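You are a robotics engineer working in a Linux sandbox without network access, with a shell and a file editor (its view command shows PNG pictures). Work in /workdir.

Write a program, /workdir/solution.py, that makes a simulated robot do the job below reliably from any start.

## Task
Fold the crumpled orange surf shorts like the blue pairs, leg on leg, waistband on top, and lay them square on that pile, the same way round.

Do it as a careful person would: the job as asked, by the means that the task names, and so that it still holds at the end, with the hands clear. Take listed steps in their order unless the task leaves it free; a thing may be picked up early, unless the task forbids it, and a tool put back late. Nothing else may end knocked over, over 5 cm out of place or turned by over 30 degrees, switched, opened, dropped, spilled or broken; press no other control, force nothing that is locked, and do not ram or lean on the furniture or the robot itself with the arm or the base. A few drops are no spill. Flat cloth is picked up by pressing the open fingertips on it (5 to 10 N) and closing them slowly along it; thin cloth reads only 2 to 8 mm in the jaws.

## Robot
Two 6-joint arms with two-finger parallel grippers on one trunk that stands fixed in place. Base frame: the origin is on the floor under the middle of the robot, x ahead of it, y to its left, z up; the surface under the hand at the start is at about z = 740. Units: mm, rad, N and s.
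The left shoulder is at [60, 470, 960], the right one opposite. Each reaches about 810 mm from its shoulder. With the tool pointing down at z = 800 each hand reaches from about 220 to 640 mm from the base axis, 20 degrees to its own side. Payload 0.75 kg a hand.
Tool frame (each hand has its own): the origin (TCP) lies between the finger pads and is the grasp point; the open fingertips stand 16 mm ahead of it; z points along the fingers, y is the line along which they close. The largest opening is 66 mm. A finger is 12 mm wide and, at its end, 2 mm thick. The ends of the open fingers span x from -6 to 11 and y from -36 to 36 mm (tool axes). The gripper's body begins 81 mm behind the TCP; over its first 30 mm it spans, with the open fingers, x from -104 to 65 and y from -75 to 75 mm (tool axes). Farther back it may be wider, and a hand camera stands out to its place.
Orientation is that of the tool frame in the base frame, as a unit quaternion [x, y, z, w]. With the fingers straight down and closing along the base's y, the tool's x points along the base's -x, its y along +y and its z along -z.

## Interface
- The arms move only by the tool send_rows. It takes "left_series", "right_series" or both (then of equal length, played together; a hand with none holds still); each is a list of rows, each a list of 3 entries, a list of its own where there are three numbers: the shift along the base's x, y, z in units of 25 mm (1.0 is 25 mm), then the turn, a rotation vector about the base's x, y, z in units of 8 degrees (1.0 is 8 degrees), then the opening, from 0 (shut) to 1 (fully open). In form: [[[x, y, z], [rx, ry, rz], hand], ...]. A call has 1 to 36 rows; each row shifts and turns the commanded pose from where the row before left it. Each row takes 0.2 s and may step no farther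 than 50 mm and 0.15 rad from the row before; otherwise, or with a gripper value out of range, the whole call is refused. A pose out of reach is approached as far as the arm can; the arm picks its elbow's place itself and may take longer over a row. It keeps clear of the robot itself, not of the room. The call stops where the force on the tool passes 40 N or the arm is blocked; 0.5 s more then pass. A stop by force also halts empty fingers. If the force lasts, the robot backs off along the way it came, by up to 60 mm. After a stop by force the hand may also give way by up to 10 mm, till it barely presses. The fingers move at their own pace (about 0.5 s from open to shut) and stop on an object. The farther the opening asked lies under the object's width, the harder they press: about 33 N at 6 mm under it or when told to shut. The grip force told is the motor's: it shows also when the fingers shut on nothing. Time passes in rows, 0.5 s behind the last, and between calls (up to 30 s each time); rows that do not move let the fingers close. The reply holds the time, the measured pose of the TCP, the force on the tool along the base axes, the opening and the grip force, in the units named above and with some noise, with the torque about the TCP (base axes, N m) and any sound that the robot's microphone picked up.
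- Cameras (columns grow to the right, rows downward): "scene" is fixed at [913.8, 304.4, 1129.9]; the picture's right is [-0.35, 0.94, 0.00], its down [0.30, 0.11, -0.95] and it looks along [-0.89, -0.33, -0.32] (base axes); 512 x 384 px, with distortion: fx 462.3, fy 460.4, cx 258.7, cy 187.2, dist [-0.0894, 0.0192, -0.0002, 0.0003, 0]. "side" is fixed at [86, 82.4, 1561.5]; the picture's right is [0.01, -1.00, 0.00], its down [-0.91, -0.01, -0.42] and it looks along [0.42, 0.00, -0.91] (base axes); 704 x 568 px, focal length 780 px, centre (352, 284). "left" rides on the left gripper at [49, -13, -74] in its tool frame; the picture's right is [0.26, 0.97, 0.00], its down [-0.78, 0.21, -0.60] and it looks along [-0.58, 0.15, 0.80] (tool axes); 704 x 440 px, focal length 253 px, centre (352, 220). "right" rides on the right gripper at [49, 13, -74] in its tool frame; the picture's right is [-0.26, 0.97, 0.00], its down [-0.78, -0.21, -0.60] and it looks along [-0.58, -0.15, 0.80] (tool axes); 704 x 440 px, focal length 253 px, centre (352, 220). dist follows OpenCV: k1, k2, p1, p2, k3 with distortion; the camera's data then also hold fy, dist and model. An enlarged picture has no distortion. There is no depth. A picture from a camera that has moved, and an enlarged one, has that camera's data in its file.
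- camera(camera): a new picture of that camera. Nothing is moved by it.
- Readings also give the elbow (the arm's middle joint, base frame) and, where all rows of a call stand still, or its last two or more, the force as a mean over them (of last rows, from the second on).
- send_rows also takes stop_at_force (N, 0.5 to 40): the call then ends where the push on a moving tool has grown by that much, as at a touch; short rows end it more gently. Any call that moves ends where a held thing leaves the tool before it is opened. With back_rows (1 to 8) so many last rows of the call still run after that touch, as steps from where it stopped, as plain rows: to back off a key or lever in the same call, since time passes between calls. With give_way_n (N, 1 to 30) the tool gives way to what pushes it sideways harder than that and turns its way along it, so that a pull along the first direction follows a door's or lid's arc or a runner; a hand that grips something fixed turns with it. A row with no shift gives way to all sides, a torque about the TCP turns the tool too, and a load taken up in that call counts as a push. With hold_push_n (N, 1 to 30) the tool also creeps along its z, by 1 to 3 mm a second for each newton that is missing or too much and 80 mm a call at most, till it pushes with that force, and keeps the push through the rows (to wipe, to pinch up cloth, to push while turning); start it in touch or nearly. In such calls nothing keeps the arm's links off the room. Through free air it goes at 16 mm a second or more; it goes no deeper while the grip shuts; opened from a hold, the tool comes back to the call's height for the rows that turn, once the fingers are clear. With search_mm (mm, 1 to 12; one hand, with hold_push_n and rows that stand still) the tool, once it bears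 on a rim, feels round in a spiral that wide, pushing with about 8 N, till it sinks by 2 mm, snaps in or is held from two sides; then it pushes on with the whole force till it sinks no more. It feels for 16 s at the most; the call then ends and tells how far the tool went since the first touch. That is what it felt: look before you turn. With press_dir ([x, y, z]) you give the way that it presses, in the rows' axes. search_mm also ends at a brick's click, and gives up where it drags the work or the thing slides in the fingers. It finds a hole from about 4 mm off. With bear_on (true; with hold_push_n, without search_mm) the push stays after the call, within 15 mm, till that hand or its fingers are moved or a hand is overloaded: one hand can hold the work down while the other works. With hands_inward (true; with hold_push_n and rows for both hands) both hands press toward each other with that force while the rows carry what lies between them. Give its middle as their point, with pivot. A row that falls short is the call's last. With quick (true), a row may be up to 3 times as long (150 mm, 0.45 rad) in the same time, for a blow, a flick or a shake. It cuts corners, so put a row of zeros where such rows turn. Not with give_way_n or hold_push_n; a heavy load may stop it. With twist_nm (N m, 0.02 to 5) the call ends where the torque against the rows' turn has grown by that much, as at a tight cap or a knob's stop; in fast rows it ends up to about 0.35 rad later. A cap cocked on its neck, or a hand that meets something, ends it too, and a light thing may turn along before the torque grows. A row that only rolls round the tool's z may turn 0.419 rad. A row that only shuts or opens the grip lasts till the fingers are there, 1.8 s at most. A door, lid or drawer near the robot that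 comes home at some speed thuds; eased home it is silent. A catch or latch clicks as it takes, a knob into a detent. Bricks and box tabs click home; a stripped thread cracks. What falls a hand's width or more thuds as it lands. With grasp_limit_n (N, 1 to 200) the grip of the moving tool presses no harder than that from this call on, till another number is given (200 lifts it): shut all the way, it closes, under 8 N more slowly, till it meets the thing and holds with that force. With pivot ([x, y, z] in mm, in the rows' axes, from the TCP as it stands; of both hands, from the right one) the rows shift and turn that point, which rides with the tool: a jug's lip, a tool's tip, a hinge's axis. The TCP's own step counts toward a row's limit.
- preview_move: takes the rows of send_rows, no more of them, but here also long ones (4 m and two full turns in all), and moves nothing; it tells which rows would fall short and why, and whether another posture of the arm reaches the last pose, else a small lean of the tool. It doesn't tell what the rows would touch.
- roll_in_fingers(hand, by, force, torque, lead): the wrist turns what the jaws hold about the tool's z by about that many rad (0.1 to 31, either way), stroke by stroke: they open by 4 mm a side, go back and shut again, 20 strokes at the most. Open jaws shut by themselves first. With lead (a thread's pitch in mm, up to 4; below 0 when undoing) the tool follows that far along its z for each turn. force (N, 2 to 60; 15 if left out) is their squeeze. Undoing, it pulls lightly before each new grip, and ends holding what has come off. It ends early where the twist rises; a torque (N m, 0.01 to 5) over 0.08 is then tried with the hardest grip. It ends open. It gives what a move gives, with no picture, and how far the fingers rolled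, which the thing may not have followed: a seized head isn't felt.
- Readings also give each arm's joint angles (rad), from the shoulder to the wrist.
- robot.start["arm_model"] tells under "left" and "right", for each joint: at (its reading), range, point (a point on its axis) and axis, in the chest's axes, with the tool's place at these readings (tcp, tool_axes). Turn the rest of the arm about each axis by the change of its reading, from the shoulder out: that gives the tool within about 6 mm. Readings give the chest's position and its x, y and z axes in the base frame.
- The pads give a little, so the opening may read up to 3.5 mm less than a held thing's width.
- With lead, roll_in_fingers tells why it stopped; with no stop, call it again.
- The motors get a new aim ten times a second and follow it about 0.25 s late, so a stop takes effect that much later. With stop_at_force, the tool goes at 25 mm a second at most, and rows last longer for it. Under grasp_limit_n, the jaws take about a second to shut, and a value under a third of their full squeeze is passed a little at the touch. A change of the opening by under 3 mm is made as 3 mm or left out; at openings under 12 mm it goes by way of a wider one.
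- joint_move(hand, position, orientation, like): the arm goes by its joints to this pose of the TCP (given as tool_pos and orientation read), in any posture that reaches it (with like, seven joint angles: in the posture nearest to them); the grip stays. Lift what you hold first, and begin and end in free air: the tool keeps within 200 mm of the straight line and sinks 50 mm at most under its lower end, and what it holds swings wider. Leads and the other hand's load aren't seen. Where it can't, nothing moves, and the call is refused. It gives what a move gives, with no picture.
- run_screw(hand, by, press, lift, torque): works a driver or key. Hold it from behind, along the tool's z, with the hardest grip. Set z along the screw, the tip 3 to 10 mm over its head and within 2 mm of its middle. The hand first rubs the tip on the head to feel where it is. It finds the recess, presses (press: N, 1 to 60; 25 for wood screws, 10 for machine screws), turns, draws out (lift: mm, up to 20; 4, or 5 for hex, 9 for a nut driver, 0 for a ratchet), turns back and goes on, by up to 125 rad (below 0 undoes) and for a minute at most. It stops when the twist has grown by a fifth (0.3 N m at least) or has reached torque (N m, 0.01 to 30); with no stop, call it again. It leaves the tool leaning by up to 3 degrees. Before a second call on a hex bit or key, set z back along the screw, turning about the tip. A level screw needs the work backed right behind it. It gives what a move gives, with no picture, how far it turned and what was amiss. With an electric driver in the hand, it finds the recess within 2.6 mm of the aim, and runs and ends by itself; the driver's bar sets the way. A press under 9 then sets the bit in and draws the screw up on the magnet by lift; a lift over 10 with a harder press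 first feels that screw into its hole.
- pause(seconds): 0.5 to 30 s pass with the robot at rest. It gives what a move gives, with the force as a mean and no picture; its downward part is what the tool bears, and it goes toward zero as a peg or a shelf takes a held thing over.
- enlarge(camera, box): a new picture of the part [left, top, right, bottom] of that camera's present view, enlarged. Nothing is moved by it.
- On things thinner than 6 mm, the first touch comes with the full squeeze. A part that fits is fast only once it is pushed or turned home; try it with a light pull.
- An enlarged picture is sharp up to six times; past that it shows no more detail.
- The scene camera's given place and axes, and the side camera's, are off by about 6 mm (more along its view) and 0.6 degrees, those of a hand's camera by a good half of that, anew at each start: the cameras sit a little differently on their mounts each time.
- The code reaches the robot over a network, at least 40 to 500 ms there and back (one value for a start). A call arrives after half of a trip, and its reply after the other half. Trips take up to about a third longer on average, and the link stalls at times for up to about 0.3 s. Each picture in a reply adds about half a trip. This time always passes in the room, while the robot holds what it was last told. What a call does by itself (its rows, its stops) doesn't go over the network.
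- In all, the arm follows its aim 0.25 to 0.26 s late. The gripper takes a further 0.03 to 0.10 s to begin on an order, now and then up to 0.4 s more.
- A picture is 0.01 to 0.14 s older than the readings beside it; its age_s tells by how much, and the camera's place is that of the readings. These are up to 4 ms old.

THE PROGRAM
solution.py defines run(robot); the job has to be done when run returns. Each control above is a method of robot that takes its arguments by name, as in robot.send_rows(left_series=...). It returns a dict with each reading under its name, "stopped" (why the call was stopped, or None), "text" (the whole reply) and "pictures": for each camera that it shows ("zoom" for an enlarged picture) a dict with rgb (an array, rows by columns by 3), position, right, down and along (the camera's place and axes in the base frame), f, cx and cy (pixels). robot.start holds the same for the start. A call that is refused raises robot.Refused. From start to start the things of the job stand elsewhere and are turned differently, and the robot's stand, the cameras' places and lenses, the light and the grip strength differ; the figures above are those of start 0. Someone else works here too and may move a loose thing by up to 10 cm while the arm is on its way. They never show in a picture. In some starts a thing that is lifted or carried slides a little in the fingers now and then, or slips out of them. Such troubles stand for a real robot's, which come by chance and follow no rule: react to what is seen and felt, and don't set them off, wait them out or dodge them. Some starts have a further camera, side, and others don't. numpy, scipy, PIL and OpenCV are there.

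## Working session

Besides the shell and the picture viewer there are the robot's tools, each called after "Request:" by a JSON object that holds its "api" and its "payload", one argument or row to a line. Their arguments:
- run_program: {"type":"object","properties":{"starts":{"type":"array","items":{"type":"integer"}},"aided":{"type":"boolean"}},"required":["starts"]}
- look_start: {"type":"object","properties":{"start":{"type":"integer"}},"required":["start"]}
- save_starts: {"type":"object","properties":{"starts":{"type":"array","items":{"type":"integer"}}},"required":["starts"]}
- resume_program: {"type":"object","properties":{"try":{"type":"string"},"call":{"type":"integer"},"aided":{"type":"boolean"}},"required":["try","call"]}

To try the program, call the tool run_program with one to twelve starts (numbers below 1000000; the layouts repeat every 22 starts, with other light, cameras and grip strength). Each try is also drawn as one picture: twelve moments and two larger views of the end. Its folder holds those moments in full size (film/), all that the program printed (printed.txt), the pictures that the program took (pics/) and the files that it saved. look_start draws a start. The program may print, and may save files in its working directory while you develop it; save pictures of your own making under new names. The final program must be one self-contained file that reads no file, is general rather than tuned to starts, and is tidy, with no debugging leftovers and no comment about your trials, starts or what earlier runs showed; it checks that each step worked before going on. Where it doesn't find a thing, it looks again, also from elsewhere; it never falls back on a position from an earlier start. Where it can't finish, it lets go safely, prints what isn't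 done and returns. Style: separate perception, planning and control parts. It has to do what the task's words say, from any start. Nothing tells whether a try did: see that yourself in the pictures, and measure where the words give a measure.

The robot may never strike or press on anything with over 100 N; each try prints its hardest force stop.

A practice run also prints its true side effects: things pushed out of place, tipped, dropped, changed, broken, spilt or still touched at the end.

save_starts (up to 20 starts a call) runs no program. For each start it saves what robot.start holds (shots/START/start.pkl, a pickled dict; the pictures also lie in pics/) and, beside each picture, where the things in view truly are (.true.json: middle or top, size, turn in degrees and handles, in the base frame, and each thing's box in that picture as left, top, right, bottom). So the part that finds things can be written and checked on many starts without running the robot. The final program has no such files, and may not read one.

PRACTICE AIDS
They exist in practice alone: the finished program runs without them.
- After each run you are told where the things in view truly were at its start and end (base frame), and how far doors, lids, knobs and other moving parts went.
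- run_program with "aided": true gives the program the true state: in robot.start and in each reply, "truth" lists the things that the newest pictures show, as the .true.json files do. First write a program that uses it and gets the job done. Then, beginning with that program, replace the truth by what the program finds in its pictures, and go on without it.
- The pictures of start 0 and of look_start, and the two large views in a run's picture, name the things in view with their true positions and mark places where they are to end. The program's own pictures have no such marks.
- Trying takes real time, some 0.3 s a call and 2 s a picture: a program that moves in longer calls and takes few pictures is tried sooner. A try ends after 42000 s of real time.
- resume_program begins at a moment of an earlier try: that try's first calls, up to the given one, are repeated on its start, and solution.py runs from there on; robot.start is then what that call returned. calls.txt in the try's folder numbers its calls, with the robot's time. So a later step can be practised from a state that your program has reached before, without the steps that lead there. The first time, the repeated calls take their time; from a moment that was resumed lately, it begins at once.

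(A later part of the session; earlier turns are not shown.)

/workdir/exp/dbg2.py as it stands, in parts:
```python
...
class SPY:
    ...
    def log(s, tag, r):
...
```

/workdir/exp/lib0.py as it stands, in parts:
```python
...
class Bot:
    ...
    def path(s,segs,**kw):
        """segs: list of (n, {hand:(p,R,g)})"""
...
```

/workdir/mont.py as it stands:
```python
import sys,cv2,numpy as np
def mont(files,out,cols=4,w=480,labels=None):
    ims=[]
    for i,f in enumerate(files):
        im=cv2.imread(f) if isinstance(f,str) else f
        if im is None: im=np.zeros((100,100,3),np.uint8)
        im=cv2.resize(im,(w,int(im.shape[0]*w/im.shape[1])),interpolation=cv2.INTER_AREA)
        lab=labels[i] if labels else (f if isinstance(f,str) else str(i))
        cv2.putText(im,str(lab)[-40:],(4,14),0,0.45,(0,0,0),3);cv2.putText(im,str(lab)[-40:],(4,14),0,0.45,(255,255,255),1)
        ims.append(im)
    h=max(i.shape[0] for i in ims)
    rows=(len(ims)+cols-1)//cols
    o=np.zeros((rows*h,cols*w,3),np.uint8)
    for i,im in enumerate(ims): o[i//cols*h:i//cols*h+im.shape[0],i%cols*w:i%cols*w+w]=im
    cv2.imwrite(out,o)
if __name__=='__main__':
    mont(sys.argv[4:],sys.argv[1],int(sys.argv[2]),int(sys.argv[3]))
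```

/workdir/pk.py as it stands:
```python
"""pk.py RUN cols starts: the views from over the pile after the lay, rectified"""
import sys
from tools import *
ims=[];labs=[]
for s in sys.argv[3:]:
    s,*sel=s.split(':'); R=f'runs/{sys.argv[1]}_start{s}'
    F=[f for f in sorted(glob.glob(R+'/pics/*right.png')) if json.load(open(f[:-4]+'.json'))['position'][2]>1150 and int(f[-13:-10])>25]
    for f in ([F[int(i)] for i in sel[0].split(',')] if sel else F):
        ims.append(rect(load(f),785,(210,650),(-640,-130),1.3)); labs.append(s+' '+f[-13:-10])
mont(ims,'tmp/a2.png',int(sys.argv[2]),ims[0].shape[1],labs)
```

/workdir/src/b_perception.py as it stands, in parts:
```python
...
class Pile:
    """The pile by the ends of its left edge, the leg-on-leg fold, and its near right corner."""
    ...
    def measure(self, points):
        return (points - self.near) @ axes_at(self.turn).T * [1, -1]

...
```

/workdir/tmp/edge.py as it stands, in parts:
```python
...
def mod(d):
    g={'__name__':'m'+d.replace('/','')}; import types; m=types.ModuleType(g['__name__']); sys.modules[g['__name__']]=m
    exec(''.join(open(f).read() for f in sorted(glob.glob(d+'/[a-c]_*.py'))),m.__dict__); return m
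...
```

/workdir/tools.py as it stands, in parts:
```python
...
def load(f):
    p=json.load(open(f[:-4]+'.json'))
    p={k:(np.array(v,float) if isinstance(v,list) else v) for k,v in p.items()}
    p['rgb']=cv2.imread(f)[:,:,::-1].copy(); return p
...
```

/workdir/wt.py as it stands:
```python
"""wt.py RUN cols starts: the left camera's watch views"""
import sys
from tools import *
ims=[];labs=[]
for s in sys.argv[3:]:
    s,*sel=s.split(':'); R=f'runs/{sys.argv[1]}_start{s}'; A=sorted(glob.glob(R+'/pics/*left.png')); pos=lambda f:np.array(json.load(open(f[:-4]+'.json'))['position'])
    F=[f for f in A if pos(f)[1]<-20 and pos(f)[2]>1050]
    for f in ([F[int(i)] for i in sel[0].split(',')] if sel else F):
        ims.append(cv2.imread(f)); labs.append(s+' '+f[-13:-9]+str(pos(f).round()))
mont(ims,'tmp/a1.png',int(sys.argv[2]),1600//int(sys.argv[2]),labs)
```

```bash
cd /workdir && cat runs/038_start1/printed.txt; echo ------; cat runs/038_start9/printed.txt; python geo2.py 'runs/038_start*'; ls runs | tail -14
```

```text
variant 10 1 35 408; pile 294 -254 err 6 5, 5 -3, -1 -7; waist True 6.5/4; pinch lean 10 6.5/4 5.2/9; 392>386 F-5 4.1; wipe z 730; 
 half t73 turn -3 x 296 gap 485 W 10 193 O 470 300 side 473 | err N -28 10 W 0 11 O 467 264 , 451 261 dW 14 top 788; 9:-0.77/19; 9:-0.96/26; 6:-0.70/23; 2:-0.88/22; -1:0.20/20; -4:0.56/20; -1:0.14/0; roll -1.9; pinch lean 14 9.2/31 7.6/30; span 193 7.4/25 7.0/28; laid 7.0/28; 
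h 208 106 th 50 N None / 227 -187 L311; h 182 219 th 42 N 230 -89 / 243 -80 L164; h 107 238 th 21 N 266 -42 / 269 -30 L84; h 67 228 th 13 N 281 -20 / 276 -9 L44; h 28 211 th 3 N 276 2 / 278 16 L15; 
 over -5 2 6 -21 true -3 0 -3 -17 OK | box 3 267, 186 300, 277 15, 14 3 | O 184 291, O 203 275, W 278 189, W 263 187, N 277 17 top 818 t 112.5; The shorts lie folded on the pile.
------
variant 7 -0.4 35 408; pile 294 -154 err 1 19, 2 5, -1 2; draw -1 -93; waist True 3.8/30; pinch lean 2 3.8/29 6.7/6; 392>383 F-2 3.4; wipe z 762; draw 0 59; 
 half t105 turn -4 x 290 gap 388 W -2 185 O 462 294 side 477 | err N -8 15 W 3 15 O 457 271 , 459 239 dW 21 top 805; 8:-0.53/14; 9:-0.95/22; 6:-0.83/20; 2:-0.34/19; -1:0.36/16; -4:0.46/15; 0:0.10/-1; roll -0.5; pinch lean 16 9.0/30 7.8/15; span 174 6.3/22 7.6/14; laid 6.9/12; 
h 184 87 th 50 N None / 213 -208 L372; h 207 193 th 52 N 214 -118 / 227 -116 L196; h 121 228 th 28 N 252 -57 / 260 -48 L100; h 73 217 th 19 N 272 -37 / 268 -32 L52; h 49 210 th 15 N 278 -24 / 270 -17 L27; h 24 202 th 8 N 275 -9 / 268 -0 L44; h 19 201 th 8 N 273 -8 / 268 5 L61; 
 over 12 3 7 -18 true 18 -8 7 -41 off | box -18 259, 207 254, 270 10, 4 -7 | O 156 276, O 207 254, W 261 188, W 257 180, N 267 8 top 816 t 154.8; The shorts lie folded on the pile.
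038_start1   aimH  519  -64 slide    3   14 slideC    1    1 dW   -2  -14 dN    1  -16 dO   20   29 | pre CN 252 HW 269 post CN 235 HW 242 CH 211 up CN 220 HW 223 o 7.0
      packet: N  264   -0 hip    3  264 W  266  171 LH 263 O  185  279  203  261 | O rel. H-N: [308  75 144] [308  75 144] [318  95 141] [324  91 145] [323  88 152] [321  86 152]
038_start11  aimH  527  -94 slide    2   10 slideC    5    3 dW    0  -16 dN    2  -23 dO   25   20 | pre CN 268 HW 240 post CN 242 HW 215 CH 194 up CN 234 HW 200 o 8.0
      packet: N  273    0 hip   -7  262 W  273  164 LH 280 O  155  276  156  267 | O rel. H-N: [322  66 129] [322  66 129] [326  84 124] [331  74 137] [331  66 140] [332  64 141] [329  63 140] [324  62 140] [317  50 127]
038_start13  aimH  575 -102 slide    3   19 slideC   -3    0 dW    4  -14 dN    8  -14 dO    8   14 | pre CN 238 HW 261 post CN 225 HW 229 CH 218 up CN 208 HW 213 o 6.8
      packet: N  249    0 hip   12  284 W  258  170 LH 246 O  203  272  224  244 | O rel. H-N: [301  79 139] [301  79 139] [310 107 145] [313  98 141] [310  96 156] [309  98 156] [309  97 151] [307  94 149]
038_start14  aimH  495  -75 slide    1   11 slideC    2    0 dW   -3  -15 dN   -1  -22 dO   28   16 | pre CN 256 HW 261 post CN 234 HW 235 CH 202 up CN 212 HW 217 o 7.8
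      packet: N  264   -0 hip    2  267 W  266  168 LH 263 O  179  262  195  244 | O rel. H-N: [303  67 115] [303  67 115] [312 101 118] [314  94 140] [314  91 139] [313  90 139] [310  80 132] [306  73 126] [301  64 119]
038_start15  aimH  517  -98 slide    0   11 slideC    2   -1 dW    1  -14 dN    6  -19 dO   18    4 | pre CN 244 HW 268 post CN 227 HW 243 CH 207 up CN 209 HW 221 o 7.6
      packet: N  262    0 hip   10  269 W  275  163 LH 265 O  192  255  206  249 | O rel. H-N: [303  71 129] [303  71 129] [313  96 130] [316  93 134] [313  91 136] [312  90 135]
038_start19  aimH  509  -27 slide   10   10 slideC    4    2 dW    6  -18 dN    8  -15 dO   24   30 | pre CN 249 HW 267 post CN 231 HW 240 CH 208 up CN 225 HW 228 o 8.2
      packet: N  259    0 hip  -15  259 W  258  174 LH 273 O  150  275  178  275 | O rel. H-N: [316  57 146] [317  57 146] [328  81 137] [323  74 137] [325  69 147] [323  71 150] [321  70 153]
038_start21  aimH  521 -101 slide    4   11 slideC    5    1 dW   -4  -17 dN    1  -23 dO   17   24 | pre CN 260 HW 271 post CN 236 HW 245 CH 217 up CN 225 HW 229 o 6.8
      packet: N  267    0 hip   -6  282 W  260  181 LH 266 O  147  284  198  260 | O rel. H-N: [316  66 135] [316  66 135] [329  91 135] [331  81 136] [332  82 138] [337  84 134] [331  70 121]
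038_start3   aimH  505  -88 slide    3   10 slideC    3    2 dW   -9  -14 dN   -6  -25 dO   22   34 | pre CN 254 HW 268 post CN 228 HW 247 CH 199 up CN 218 HW 229 o 6.4
      packet: N  262   -0 hip   -4  274 W  270  169 LH 274 O  164  284  176  268 | O rel. H-N: [311  54 128] [312  55 128] [330  95  99] [327  84 124] [327  71 142] [325  72 143] [322  70 145]
038_start6   aimH  481  -32 slide    1   12 slideC    1    3 dW    2  -12 dN    5  -19 dO   38   34 | pre CN 251 HW 248 post CN 229 HW 225 CH 194 up CN 209 HW 208 o 7.7
      packet: N  268   -0 hip   21  262 W  269  173 LH 248 O  217  232  238  213 | O rel. H-N: [300 111 133] [300 110 134] [307 134 116] [309 121 128] [300 121 139] [297 119 140] [298 119 140] [298 119 140] [297 120 140]
038_start7   aimH  499 -104 slide    3   11 slideC   -3   -0 dW    2  -16 dN    3  -17 dO   16    6 | pre CN 247 HW 273 post CN 231 HW 246 CH 206 up CN 218 HW 225 o 7.5
      packet: N  264    0 hip   -2  276 W  272  167 LH 274 O  164  284  180  264 | O rel. H-N: [301  55 128] [301  55 128] [317  73 130] [323  71 135] [322  68 137] [320  66 136]
038_start9   aimH  498  -35 slide    1   11 slideC    1    2 dW    1  -12 dN    7  -13 dO   13   23 | pre CN 245 HW 263 post CN 230 HW 240 CH 191 up CN 214 HW 222 o 7.6
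      packet: N  263   -0 hip   -7  266 W  265  176 LH 272 O  168  274  218  249 | O rel. H-N: [304  73 154] [304  73 154] [320 110 142] [314 100 145] [317  96 158] [316  95 158] [314  96 159] [314  92 154] [314  96 160]
037_start7
037_start9
038_start1
038_start11
038_start13
038_start14
038_start15
038_start18
038_start19
038_start21
038_start3
038_start6
038_start7
038_start9
```

```bash
cd /workdir && python pk.py 038 4 1:-1 3:-1 6:-1 7:-1 9:-1 11:-1 13:-1 14:-1 15:-1 19:-1 21:-1; cat tools.py; ls runs/038_start1; ls runs/038_start1/film
```

```text
import numpy as np, cv2, json, glob, pickle
from mont import mont
np.set_printoptions(suppress=True,precision=1,linewidth=200)
def load(f):
    p=json.load(open(f[:-4]+'.json'))
    p={k:(np.array(v,float) if isinstance(v,list) else v) for k,v in p.items()}
    p['rgb']=cv2.imread(f)[:,:,::-1].copy(); return p
def proj(p,P):
    d=np.asarray(P,float)-p['position']; z=d@p['along']; z=np.where(z>1,z,np.nan); x=d@p['right']/z; y=d@p['down']/z
    if 'dist' in p:
        k=p['dist']; r=x*x+y*y; s=1+k[0]*r+k[1]*r*r; x,y=x*s,y*s
    return np.stack([p['cx']+p['f']*x,p['cy']+p.get('fy',p['f'])*y],-1)
def rect(p,z=742,x=(150,950),y=(-750,750),s=1.0,grid=True):
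    X,Y=np.meshgrid(np.arange(x[1],x[0],-s),np.arange(y[1],y[0],-s),indexing='ij')
    uv=np.nan_to_num(proj(p,np.stack([X,Y,np.full_like(X,z)],-1)),nan=-10).astype(np.float32)
    im=cv2.remap(p['rgb'],uv[...,0]-.5,uv[...,1]-.5,cv2.INTER_CUBIC)[:,:,::-1].copy()
    if grid: im=drawgrid(im,x,y,s)
    return im
def drawgrid(im,x,y,s):
    for gx in range(int(np.ceil(x[0]/100))*100,x[1],100):
        for gy in range(int(np.ceil(y[0]/100))*100,y[1],100):
            cv2.drawMarker(im,(int((y[1]-gy)/s),int((x[1]-gx)/s)),(255,255,255),cv2.MARKER_CROSS,5)
        cv2.putText(im,str(gx),(2,int((x[1]-gx)/s)+4),0,.4,(255,255,0),1)
    for gy in range(int(np.ceil(y[0]/100))*100,y[1],100): cv2.putText(im,str(gy),(int((y[1]-gy)/s)-12,im.shape[0]-4),0,.4,(255,255,0),1)
    return im
def ray(p,u,v):
    d=p['along']+p['right']*(u-p['cx'])/p['f']+p['down']*(v-p['cy'])/p.get('fy',p['f']); return d/np.linalg.norm(d)
def tri(*obs):
    A=np.zeros((3,3));b=np.zeros(3)
    for p,u,v in obs:
        d=ray(p,u,v); M=np.eye(3)-np.outer(d,d); A+=M; b+=M@p['position']
    x=np.linalg.solve(A,b); return x,[round(float(np.linalg.norm(np.cross(x-p['position'],ray(p,u,v)))),1) for p,u,v in obs]
calls.txt
film
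film.png
log.jsonl
pics
printed.txt
solution.py
00_0s.png
01_11s.png
02_18s.png
03_29s.png
04_43s.png
05_56s.png
06_62s.png
07_73s.png
08_83s.png
09_98s.png
10_104s.png
11_113s.png
```

View /workdir/tmp/a2.png

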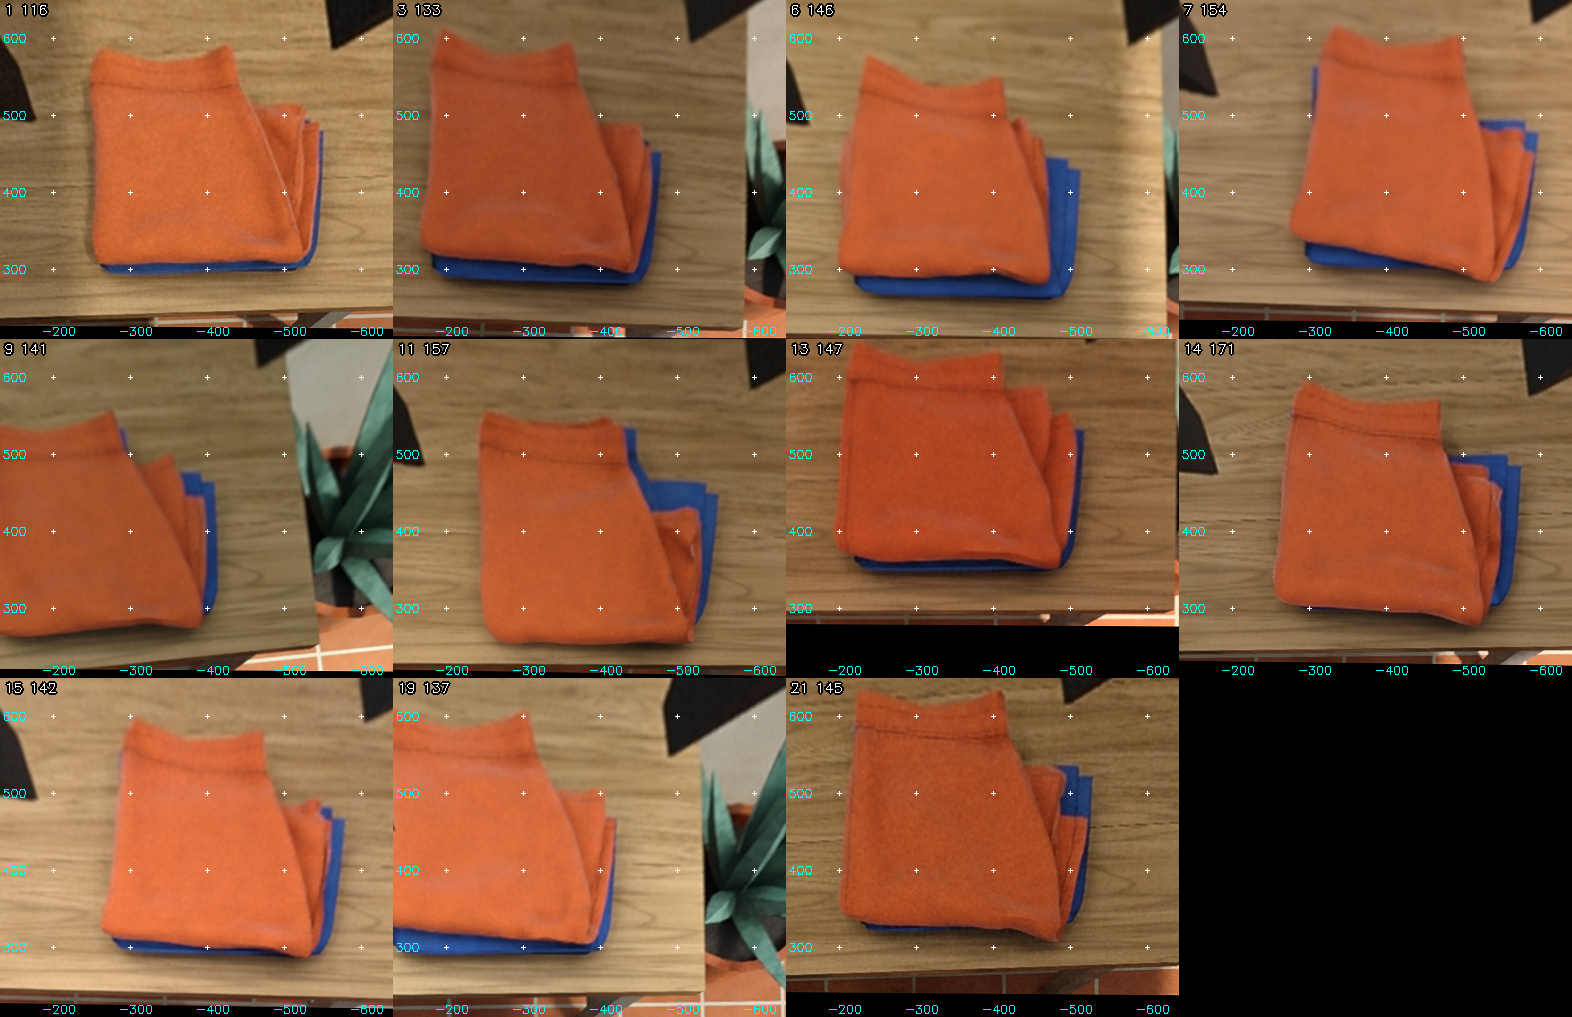

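```bash
cd /workdir && python tmp/towd.py 'runs/038_start*' 'runs/037_start*' > tmp/towd.txt; python tmp/towp.py | head -150
```

```text
runs/037_start1
  g  191  224 K   30   87 N  230  -99 | err K   -9   -7 N   -9  -13 | turn  42  43 len 273 grip   29  210
  g  111  244 K    8   58 N  276  -44 | err K   -8   -7 N    1   -7 | turn  21  21 len 287 grip   30  210
  g   72  229 K    4   31 N  294  -19 | err K   -6   -9 N    9   -8 | turn  10  10 len 294 grip   32  207
  g   49  222 K    4   15 N  296   -1 | err K   -5  -10 N   11   -8 | turn   4   3 len 292 grip   32  209
  g   32  209 K    6    2 N  298   10 | err K   -5  -10 N   12   -8 | turn  -1  -2 len 293 grip   31  206
  g   30  208 K    5    0 N  297   11 | err K   -5  -11 N   10   -8 | turn  -2  -2 len 292 grip   31  207
  g   30  208 K    5    0 N  298   12 | err K   -5  -11 N   11   -8 | turn  -2  -2 len 293 grip   31  207
  g   30  208 K    6    0 N  298   13 | err K   -5  -10 N   11   -8 | turn  -2  -3 len 293 grip   32  207
runs/037_start15
  g  183  231 K   39   85 N  209 -100 | err K   -9    7 N  -22  -22 | turn  41  47 len 251 grip   14  205
  g  107  250 K   21   63 N  246  -49 | err K   -5    8 N  -17  -16 | turn  21  26 len 251 grip   13  206
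  g   66  240 K   14   38 N  262  -31 | err K  -12   13 N  -13  -12 | turn  10  16 len 257 grip   15  208
  g   26  222 K   11   16 N  279   -7 | err K  -10   12 N   -3  -10 | turn   0   5 len 269 grip   14  206
  g    7  210 K   13    2 N  284    8 | err K   -9   11 N    2  -10 | turn  -6  -1 len 272 grip   14  208
  g   -4  200 K   14   -6 N  285   17 | err K  -10   10 N    1   -8 | turn  -9  -5 len 272 grip   13  207
  g   17  219 K   12    5 N  284   15 | err K    3    5 N    2  -10 | turn  -5  -2 len 272 grip   25  213
  g    4  207 K    8    2 N  284   15 | err K   -3    5 N    2  -10 | turn  -6  -3 len 277 grip   17  204
runs/037_start19
  g  211  224 K   30  107 N  217  -97 | err K  -27   -3 N   -9   12 | turn  50  48 len 277 grip   25  214
  g  127  249 K    4   78 N  248  -53 | err K  -25   -1 N   -9   -2 | turn  28  28 len 277 grip   28  209
  g   82  238 K   -4   54 N  269  -36 | err K  -25    2 N   -3   -0 | turn  18  18 len 287 grip   26  201
  g   58  232 K   -8   40 N  283  -20 | err K  -24    1 N   10    1 | turn  12  12 len 297 grip   26  201
  g   36  220 K   -8   25 N  286   -5 | err K  -22    3 N   10   -0 | turn   5   6 len 295 grip   26  198
  g   18  207 K   -7   11 N  289    9 | err K  -22    3 N   11    2 | turn   0   1 len 297 grip   24  196
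  g   29  221 K  -10   18 N  287    7 | err K  -22   -2 N   11   -1 | turn   2   2 len 297 grip   31  205
  g   14  206 K  -10   11 N  287    9 | err K  -21    1 N   11   -1 | turn   0   0 len 297 grip   24  194
runs/037_start4
  g  191  221 K   22   70 N  244  -84 | err K   -1  -18 N   -8   -9 | turn  37  35 len 270 grip   44  222
  g  114  239 K   13   43 N  295  -30 | err K    1  -19 N    8   -9 | turn  16  14 len 292 grip   42  217
  g   74  225 K   12   20 N  305   -0 | err K    2  -18 N   12   -8 | turn   6   4 len 293 grip   41  209
  g   38  203 K   17   -9 N  311   28 | err K    2  -19 N   17   -7 | turn  -5  -7 len 297 grip   40  210
runs/037_start7
  g  171  239 K   28   75 N  224  -93 | err K   -8   -0 N  -22  -13 | turn  38  40 len 258 grip   14  218
  g  100  257 K   12   57 N  263  -55 | err K   -5    2 N   -6  -15 | turn  20  24 len 274 grip   12  219
  g   63  244 K    8   40 N  274  -43 | err K   -4    5 N   -3  -15 | turn  13  17 len 278 grip    6  212
  g   59  249 K    6   37 N  278  -40 | err K   -4    4 N    2  -15 | turn  12  16 len 283 grip    9  219
  g   23  231 K    3   18 N  289  -18 | err K   -2    3 N    9  -17 | turn   3   7 len 288 grip    8  215
  g   21  235 K    2   16 N  287  -15 | err K   -3    3 N    8  -17 | turn   2   6 len 287 grip   10  219
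  g   15  238 K   -1   16 N  284   -8 | err K   -2    3 N    7  -16 | turn   1   5 len 286 grip   12  222
  g  -12  219 K   -2    5 N  284    8 | err K   -1    5 N    7  -17 | turn  -5  -1 len 286 grip    8  215
runs/037_start9
  g  192  233 K   20   71 N  220  -93 | err K  -20   -4 N   -8   -9 | turn  38  39 len 259 grip   35  234
  g  110  249 K    4   46 N  258  -45 | err K  -18   -1 N    1   -6 | turn  19  20 len 270 grip   36  226
  g   70  236 K   -0   31 N  270  -27 | err K  -19    4 N    6   -3 | turn  11  12 len 276 grip   31  215
  g   49  231 K   -2   20 N  277  -13 | err K  -17    4 N   13   -4 | turn   5   7 len 280 grip   32  214
  g   27  219 K   -3    7 N  277   -1 | err K  -19    4 N   11   -6 | turn  -0   2 len 280 grip   32  211
  g   28  219 K   -3    7 N  277   -1 | err K  -18    5 N   11   -6 | turn  -1   2 len 279 grip   32  212
  g   28  219 K   -3    7 N  277   -1 | err K  -18    5 N   11   -6 | turn  -1   2 len 280 grip   33  212
  g   27  222 K   -1    4 N  276    4 | err K  -16    3 N   11   -5 | turn  -2  -0 len 278 grip   35  217
runs/038_start1
  g  184  233 K   26   65 N  231  -86 | err K   -4   -8 N   -7  -12 | turn  36  36 len 254 grip   30  228
  g  108  249 K   12   43 N  268  -36 | err K   -4   -5 N    0   -6 | turn  17  17 len 267 grip   32  225
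  g   69  238 K   10   22 N  280  -15 | err K   -3   -5 N    5   -5 | turn   8   8 len 272 grip   29  223
  g   30  220 K   11   -1 N  280    9 | err K   -4   -5 N    2   -7 | turn  -3  -2 len 269 grip   30  221
runs/038_start11
  g  201  217 K   19   88 N  205 -115 | err K  -13  -13 N   -5  -15 | turn  47  47 len 275 grip   30  221
  g  117  245 K   -6   69 N  247  -67 | err K  -14   -7 N    0  -11 | turn  28  28 len 288 grip   28  213
  g   72  234 K  -16   41 N  258  -45 | err K  -14   -9 N   -4  -12 | turn  17  17 len 287 grip   28  211
  g   49  225 K  -20   25 N  261  -33 | err K  -14   -9 N   -4  -10 | turn  11  12 len 287 grip   27  209
  g   16  214 K  -26    5 N  270  -13 | err K  -14   -7 N    9   -8 | turn   3   3 len 297 grip   30  211
  g   -8  199 K  -27  -12 N  273    4 | err K  -14   -9 N   15  -10 | turn  -3  -3 len 301 grip   31  209
  g   14  220 K  -34    2 N  271    1 | err K  -12  -11 N   15  -12 | turn   0   0 len 305 grip   48  218
runs/038_start13
  g  185  237 K   43   73 N  261  -62 | err K  -11    9 N    3    3 | turn  31  32 len 256 grip   39  214
  g  111  233 K   33   30 N  292  -28 | err K   -7   10 N    9    3 | turn  11  13 len 265 grip   36  214
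  g   73  215 K   33    3 N  305   -8 | err K   -5    5 N   17    2 | turn   2   2 len 272 grip   34  213
  g   33  189 K   42  -34 N  313   20 | err K   -3    1 N   25    1 | turn -11 -11 len 276 grip   35  220
  g   30  208 K   28  -17 N  300   22 | err K    0    1 N   27    0 | turn  -8  -8 len 275 grip   35  222
  g   34  213 K   25  -10 N  296   20 | err K    2    2 N   25   -1 | turn  -7  -6 len 273 grip   36  220
runs/038_start14
  g  191  230 K   49   75 N  264  -70 | err K   -9    4 N   -2    1 | turn  34  34 len 259 grip   32  208
  g  113  223 K   39   25 N  292  -31 | err K   -5    3 N   -5   -1 | turn  12  12 len 259 grip   32  209
  g   51  185 K   48  -28 N  322   11 | err K   -2    1 N   11    1 | turn  -8  -8 len 276 grip   33  211
  g    1  133 K  -21  139 N  215  -40 | err K   26  -44 N  -45 -114 | turn  23  37 len 296 grip   22    3
  g    9  169 K   36  -47 N  316   47 | err K   -4   -1 N   28   -0 | turn -18 -18 len 295 grip   42  213
  g   19  190 K   24  -32 N  305   39 | err K   -3   -3 N   25   -0 | turn -14 -14 len 290 grip   47  217
  g   34  209 K   15  -15 N  298   32 | err K   -1   -5 N   23    0 | turn  -8 -10 len 287 grip   51  219
runs/038_start15
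  g  181  232 K   33   69 N  232  -84 | err K   -5    5 N  -13  -21 | turn  32  37 len 251 grip   41  217
  g  107  248 K   22   45 N  273  -34 | err K   -2    6 N   -2  -18 | turn  12  17 len 263 grip   40  217
  g   68  235 K   21   22 N  286   -9 | err K   -1    5 N    3  -17 | turn   2   7 len 267 grip   40  214
  g   29  216 K   23   -3 N  288   17 | err K   -1    5 N    3  -17 | turn  -9  -4 len 266 grip   41  215
runs/038_start19
  g  212  213 K   40   69 N  224 -109 | err K  -11   -5 N   -9   -2 | turn  45  44 len 256 grip   21  224
  g  132  247 K   27   59 N  263  -46 | err K  -11    0 N   -7   -2 | turn  23  24 len 259 grip   22  214
  g   85  234 K   23   39 N  288  -21 | err K  -10    2 N   -0   -1 | turn  12  13 len 271 grip   19  203
  g   62  224 K   24   24 N  294   -3 | err K   -9    2 N    3   -1 | turn   5   6 len 272 grip   20  202
  g   38  209 K   25    8 N  300   13 | err K   -9   -0 N    7   -2 | turn  -1  -1 len 275 grip   18  200
runs/038_start21
  g  175  240 K   55   49 N  282  -60 | err K   -8    7 N  -13    2 | turn  24  26 len 252 grip   30  224
  g  101  222 K   53   -1 N  286  -26 | err K   -7    1 N  -31   -1 | turn   6   6 len 235 grip   25  227
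  g   19  159 K   21  147 N  202  -39 | err K   56  -30 N  -78 -112 | turn  27  46 len 259 grip   -8    9
  g    6  185 K   41  -47 N  310   34 | err K   -7    2 N    9    7 | turn -16 -17 len 281 grip   29  233
  g   26  222 K   23  -18 N  294   24 | err K   -1   -0 N    8    5 | turn  -8  -9 len 275 grip   35  238
runs/038_start3
  g  227  206 K   44   72 N  229 -125 | err K  -16    0 N   -5   -6 | turn  46  47 len 269 grip   32  224
  g  140  244 K   30   57 N  287  -51 | err K  -14    6 N    3   -2 | turn  21  23 len 279 grip   35  215
  g   91  226 K   25   27 N  304  -25 | err K  -14    5 N    4    1 | turn  10  10 len 284 grip   32  208
  g   66  222 K   24   12 N  315   -1 | err K  -12    4 N   13    0 | turn   2   3 len 291 grip   35  211
  g   41  207 K   26   -4 N  323   20 | err K  -14    6 N   21    1 | turn  -6  -5 len 297 grip   36  208
runs/038_start6
  g  223  193 K   31   52 N  247 -111 | err K   -4  -16 N    4    7 | turn  42  37 len 271 grip   49  234
  g  139  236 K   25   42 N  295  -31 | err K   -1   -9 N   11    9 | turn  19  15 len 280 grip   46  221
  g   92  219 K   24   16 N  322    6 | err K    1   -9 N   29   13 | turn   6   2 len 298 grip   45  209
  g   70  205 K   27   -1 N  327   21 | err K    2   -9 N   34   11 | turn  -0  -4 len 301 grip   44  205
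  g   47  191 K   33  -18 N  331   39 | err K    4   -8 N   39   10 | turn  -7 -11 len 303 grip   40  205
  g   47  191 K   33  -18 N  331   39 | err K    4   -9 N   39    9 | turn  -8 -11 len 303 grip   41  206
  g   47  191 K   33  -18 N  331   39 | err K    4   -9 N   39    9 | turn  -8 -11 len 303 grip   41  206
runs/038_start7
  g  181  232 K   44   69 N  240  -80 | err K   -6    3 N  -15  -19 | turn  32  37 len 246 grip   31  211
  g  105  244 K   35   36 N  281  -32 | err K   -3    3 N  -11  -19 | turn  11  16 len 256 grip   30  216
  g   67  229 K   36   13 N  292   -9 | err K   -2    4 N  -10  -18 | turn   0   5 len 257 grip   30  216
  g   26  207 K   38  -11 N  298   24 | err K   -3    4 N   -5  -14 | turn -12  -8 len 262 grip   33  216
runs/038_start9
  g  211  202 K   37   68 N  209 -116 | err K   -7   -8 N  -12  -13 | turn  46  47 len 252 grip   26  218
  g  123  233 K   15   51 N  253  -54 | err K   -5   -3 N   -4   -8 | turn  23  24 len 260 grip   28  209
  g   75  220 K    8   28 N  270  -36 | err K   -5    0 N    2   -3 | turn  13  14 len 270 grip   23  202
  g   52  212 K    4   15 N  279  -21 | err K   -5    0 N    9   -2 | turn   7   7 len 277 grip   24  201
  g   28  202 K    2    2 N  279   -5 | err K   -4   -0 N   11   -5 | turn   1   1 len 277 grip   24  200
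  g   22  201 K    3   -2 N  277   -1 | err K   -2   -0 N    9   -6 | turn  -1  -0 len 274 grip   25  203
  g   11  190 K   -1   -8 N  276    2 | err K   -4   -0 N    9   -6 | turn  -3  -2 len 276 grip   23  198
```

```bash
cd /workdir && python wt.py 038 4 1:0,1,3,-1 7:1,2,4,-1 9:1,2,4,-1
```

```text
(no output)
```

View /workdir/tmp/a1.png

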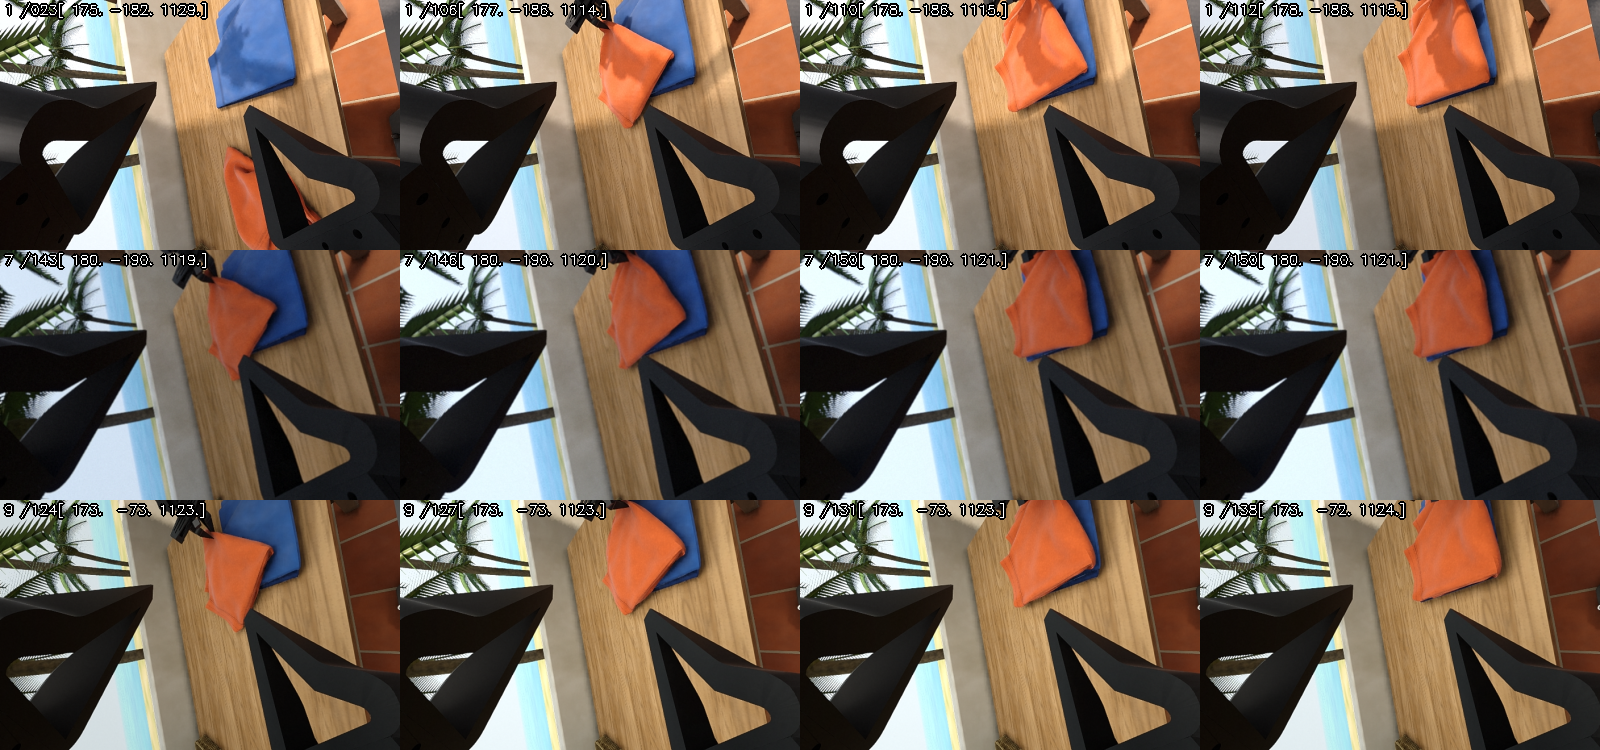

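```bash
cd /workdir && python - <<'E'
import json
L=[json.loads(l) for l in open('runs/038_start1/log.jsonl')]
for t in L[-1]['truth']:
    if 'shorts' in t['name']: print(json.dumps(t)[:900]); print()
E
cat > tmp/fit3.py <<'E'
import sys; sys.path.insert(0,'.'); sys.path.insert(0,'tmp')
from tools import *
from edge import mod
from scipy.optimize import least_squares
M=mod('src'); D=pickle.load(open('tmp/tow2.pkl','rb')); S=[]
for R,d in D.items():
    pile=M.Pile(**d['pile']); rows=[r for r in d['rows'] if r.get('K') is not None and r.get('N') is not None]
    st=[]
    for r in rows:
        k,n,g=pile.measure(r['K']),pile.measure(r['N']),pile.measure(r['g']); kt,nt=pile.measure(r['Kt']),pile.measure(r['neck'])
        st.append((k,-np.degrees(np.arctan2(*(n-k)[::-1])),g,np.linalg.norm(k-kt)))
    for i,(a,b) in enumerate(zip(st,st[1:])):
        if a[3]<35 and b[3]<35 and b[2][0]<a[2][0]-10 and b[1]>-9: S.append((R,i,a,b))
def F(t): t=np.radians(t); return np.array([[np.cos(t),-np.sin(t)],[np.sin(t),np.cos(t)]])  # rows: along, across
def pred(p,a,b):
    k,t,g=a[:3]; off=F(t)@(g-k); ax=k+np.array(p[:2])@F(t); L=np.linalg.norm(ax-g); t0=np.degrees(np.arctan2(*(ax-g)[::-1]))
    for s in np.linspace(0,1,21)[1:]:
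        h=g+s*(b[2]-g); ax=h+L*(ax-h)/np.linalg.norm(ax-h)
    t2=t-(np.degrees(np.arctan2(*(ax-h)[::-1]))-t0); off=off+np.array(p[2:4])*(t-t2)/20
    return h-off@F(t2),t2
def res(p): return np.array([[*(pred(p,a,b)[0]-b[0]),4.5*(pred(p,a,b)[1]-b[1])] for _,_,a,b in S])
for free in (2,4):
    r=least_squares(lambda p:res(np.r_[p,np.zeros(4-free)]).ravel(),[180,20,0,0][:free],loss='soft_l1',f_scale=5); p=np.r_[r.x,np.zeros(4-free)]; e=res(p); print(p,e.mean(0),e.std(0))
for (R,i,a,b),x in zip(S,e): print(R[5:],i,'t %.0f>%.0f'%(a[1],b[1]),b[2]-a[2],x)
E
python tmp/fit3.py
```

```text
{"name": "orange surf shorts", "centre": [427.0, -384.0, 783.0], "corners": [[302.0, -521.0, 794.0], [485.0, -551.0, 782.0], [571.0, -264.0, 784.0], [308.0, -257.0, 784.0]], "top_z": 818.0, "own_corners": [[483.0, -542.0, 774.0], [502.0, -525.0, 787.0], [576.0, -438.0, 775.0], [560.0, -436.0, 812.0]], "lies_open": 0.3, "neck": [572.0, -266.0, 793.0]}

[82.8 -1.2  0.   0. ] [-0.4 -3.1 -1.2] [2.9 4.5 5.8]
[86.7 -1.3 -0.4 -4.7] [ 0.3 -0.5 -1.1] [2.8 4.6 5.8]
037_start1 0 t 43>21 [-79.9  20. ] [4.8 4.  3.7]
037_start1 1 t 21>10 [-39.1 -14.4] [-0.1 -0.3  3.4]
037_start1 2 t 10>3 [-22.7  -7.9] [-0.6  4.1  2.4]
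037_start1 3 t 3>-2 [-17.1 -13.1] [ 0.6 -2.2 -2.2]
037_start15 0 t 47>26 [-76.6  19.6] [2.  5.6 5.7]
037_start15 1 t 26>16 [-40.9 -10.3] [2.1 4.3 1.2]
037_start15 2 t 16>5 [-39.4 -18.1] [2.2 0.1 0.6]
037_start15 3 t 5>-1 [-19.8 -11.6] [-0.5  3.2  1.9]
037_start15 4 t -1>-5 [-10.7 -10.4] [ 1.  -0.1  0.3]
037_start15 6 t -2>-3 [-13.5 -12. ] [  6.7  -7.8 -16.4]
037_start19 0 t 48>28 [-83.2  24.7] [  3.4  -1.8 -14.4]
037_start19 1 t 28>18 [-45.5 -11. ] [-0.2 -5.3 -6.2]
037_start19 2 t 18>12 [-24.1  -5.7] [2.1 1.  0. ]
037_start19 3 t 12>6 [-21.5 -11.9] [-0.1 -1.4 -2.4]
037_start19 4 t 6>1 [-18.3 -12.9] [ 1.  -1.3 -1.3]
037_start19 6 t 2>0 [-15.1 -15.3] [  2.8 -10.5 -14.7]
037_start4 0 t 35>14 [-76.2  17.4] [-3.6  0.7  2.3]
037_start4 1 t 14>4 [-40.  -14.2] [-2.  -4.6 -0.7]
037_start4 2 t 4>-7 [-36.6 -21.2] [-1.6  2.8  2.3]
037_start7 0 t 40>24 [-71.3  18.7] [ 3.1  4.  -6.1]
037_start7 1 t 24>17 [-37.5 -13. ] [  1.   -5.2 -11.4]
037_start7 3 t 16>7 [-36.1 -17.4] [ 1.9 -2.1 -4. ]
037_start7 6 t 5>-1 [-27.6 -18.3] [  3.2  -5.5 -10.2]
037_start9 0 t 39>20 [-82.   16.4] [-0.2 -3.3  0.2]
037_start9 1 t 20>12 [-39.6 -13.1] [  0.6 -10.3  -9.2]
037_start9 2 t 12>7 [-20.9  -5.4] [0.6 0.8 0.1]
037_start9 3 t 7>2 [-22.  -12.3] [ 2.5 -2.2 -5.1]
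038_start1 0 t 36>17 [-76.3  16.2] [1.9 1.1 2.3]
038_start1 1 t 17>8 [-39.2 -11.1] [-0.9 -0.8 -0.5]
038_start1 2 t 8>-2 [-38.5 -18. ] [ 0.2  0.5 -1.8]
038_start11 0 t 47>28 [-83.7  28. ] [  4.9  -7.3 -12. ]
038_start11 1 t 28>17 [-45.6 -10.7] [ 2.3 -0.4 -0.9]
038_start11 2 t 17>12 [-23.1  -9.3] [ 2.  -0.8 -2.3]
038_start11 3 t 12>3 [-33.2 -11.1] [ 5.5  3.5 -3. ]
038_start11 4 t 3>-3 [-24. -15.] [ 2.7 -0.6 -2.9]
038_start13 0 t 32>13 [-74.1  -3.9] [-3.1  6.   1.5]
038_start13 1 t 13>2 [-37.7 -18.3] [-0.4  1.2  2. ]
038_start14 0 t 34>12 [-77.9  -7.4] [-4.9  7.6  7. ]
038_start14 1 t 12>-8 [-61.9 -37.9] [-6.3  6.8 12.6]
038_start15 0 t 37>17 [-74.4  16.2] [-0.8  5.3  6. ]
038_start15 1 t 17>7 [-39.4 -13.8] [-1.2  0.1  3.5]
038_start15 2 t 7>-4 [-38.1 -18.9] [-1.3  3.4  2.3]
038_start19 0 t 44>24 [-80.2  33.1] [-0.9 -4.8 -4.5]
038_start19 1 t 24>13 [-47.3 -12.9] [-2.2 -7.7 -3.7]
038_start19 2 t 13>6 [-23.3  -9.6] [-1.1  1.   2.4]
038_start19 3 t 6>-1 [-24.  -15.5] [ 1.1 -0.9 -1.9]
038_start21 0 t 26>6 [-74.  -17.8] [-6.8  8.2  6.1]
038_start3 0 t 47>23 [-86.1  38.6] [-2.3 -2.4  5.2]
038_start3 1 t 23>10 [-49.  -18.2] [-0.4 -4.3 -0.2]
038_start3 2 t 10>3 [-25.8  -4.2] [-0.7  5.7  4.6]
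038_start3 3 t 3>-5 [-24.3 -15. ] [ 0.1 -1.3  0.2]
038_start6 0 t 37>15 [-84.1  43.2] [-5.1 -6.3 -5.8]
038_start6 1 t 15>2 [-47.2 -17.4] [-3.4 -8.2  4.6]
038_start6 2 t 2>-4 [-22.1 -13.9] [-1.2 -1.8 -1.7]
038_start7 0 t 37>16 [-76.6  11.5] [-3.8 11.4  9. ]
038_start7 1 t 16>5 [-38. -15.] [-2.7  2.2  4.2]
038_start7 2 t 5>-8 [-40.5 -21.5] [0.  2.7 6.3]
038_start9 0 t 47>24 [-88.5  30.5] [ 2.3 -5.4 -1. ]
038_start9 1 t 24>14 [-47.2 -13.2] [ 2.1 -5.4 -8.5]
038_start9 2 t 14>7 [-23.5  -7.8] [ 2.7  0.  -1.3]
038_start9 3 t 7>1 [-24.2  -9.8] [ 2.2  0.5 -4.4]
038_start9 5 t -0>-2 [-11.7 -10.8] [ 5.3 -4.6 -8.4]
```

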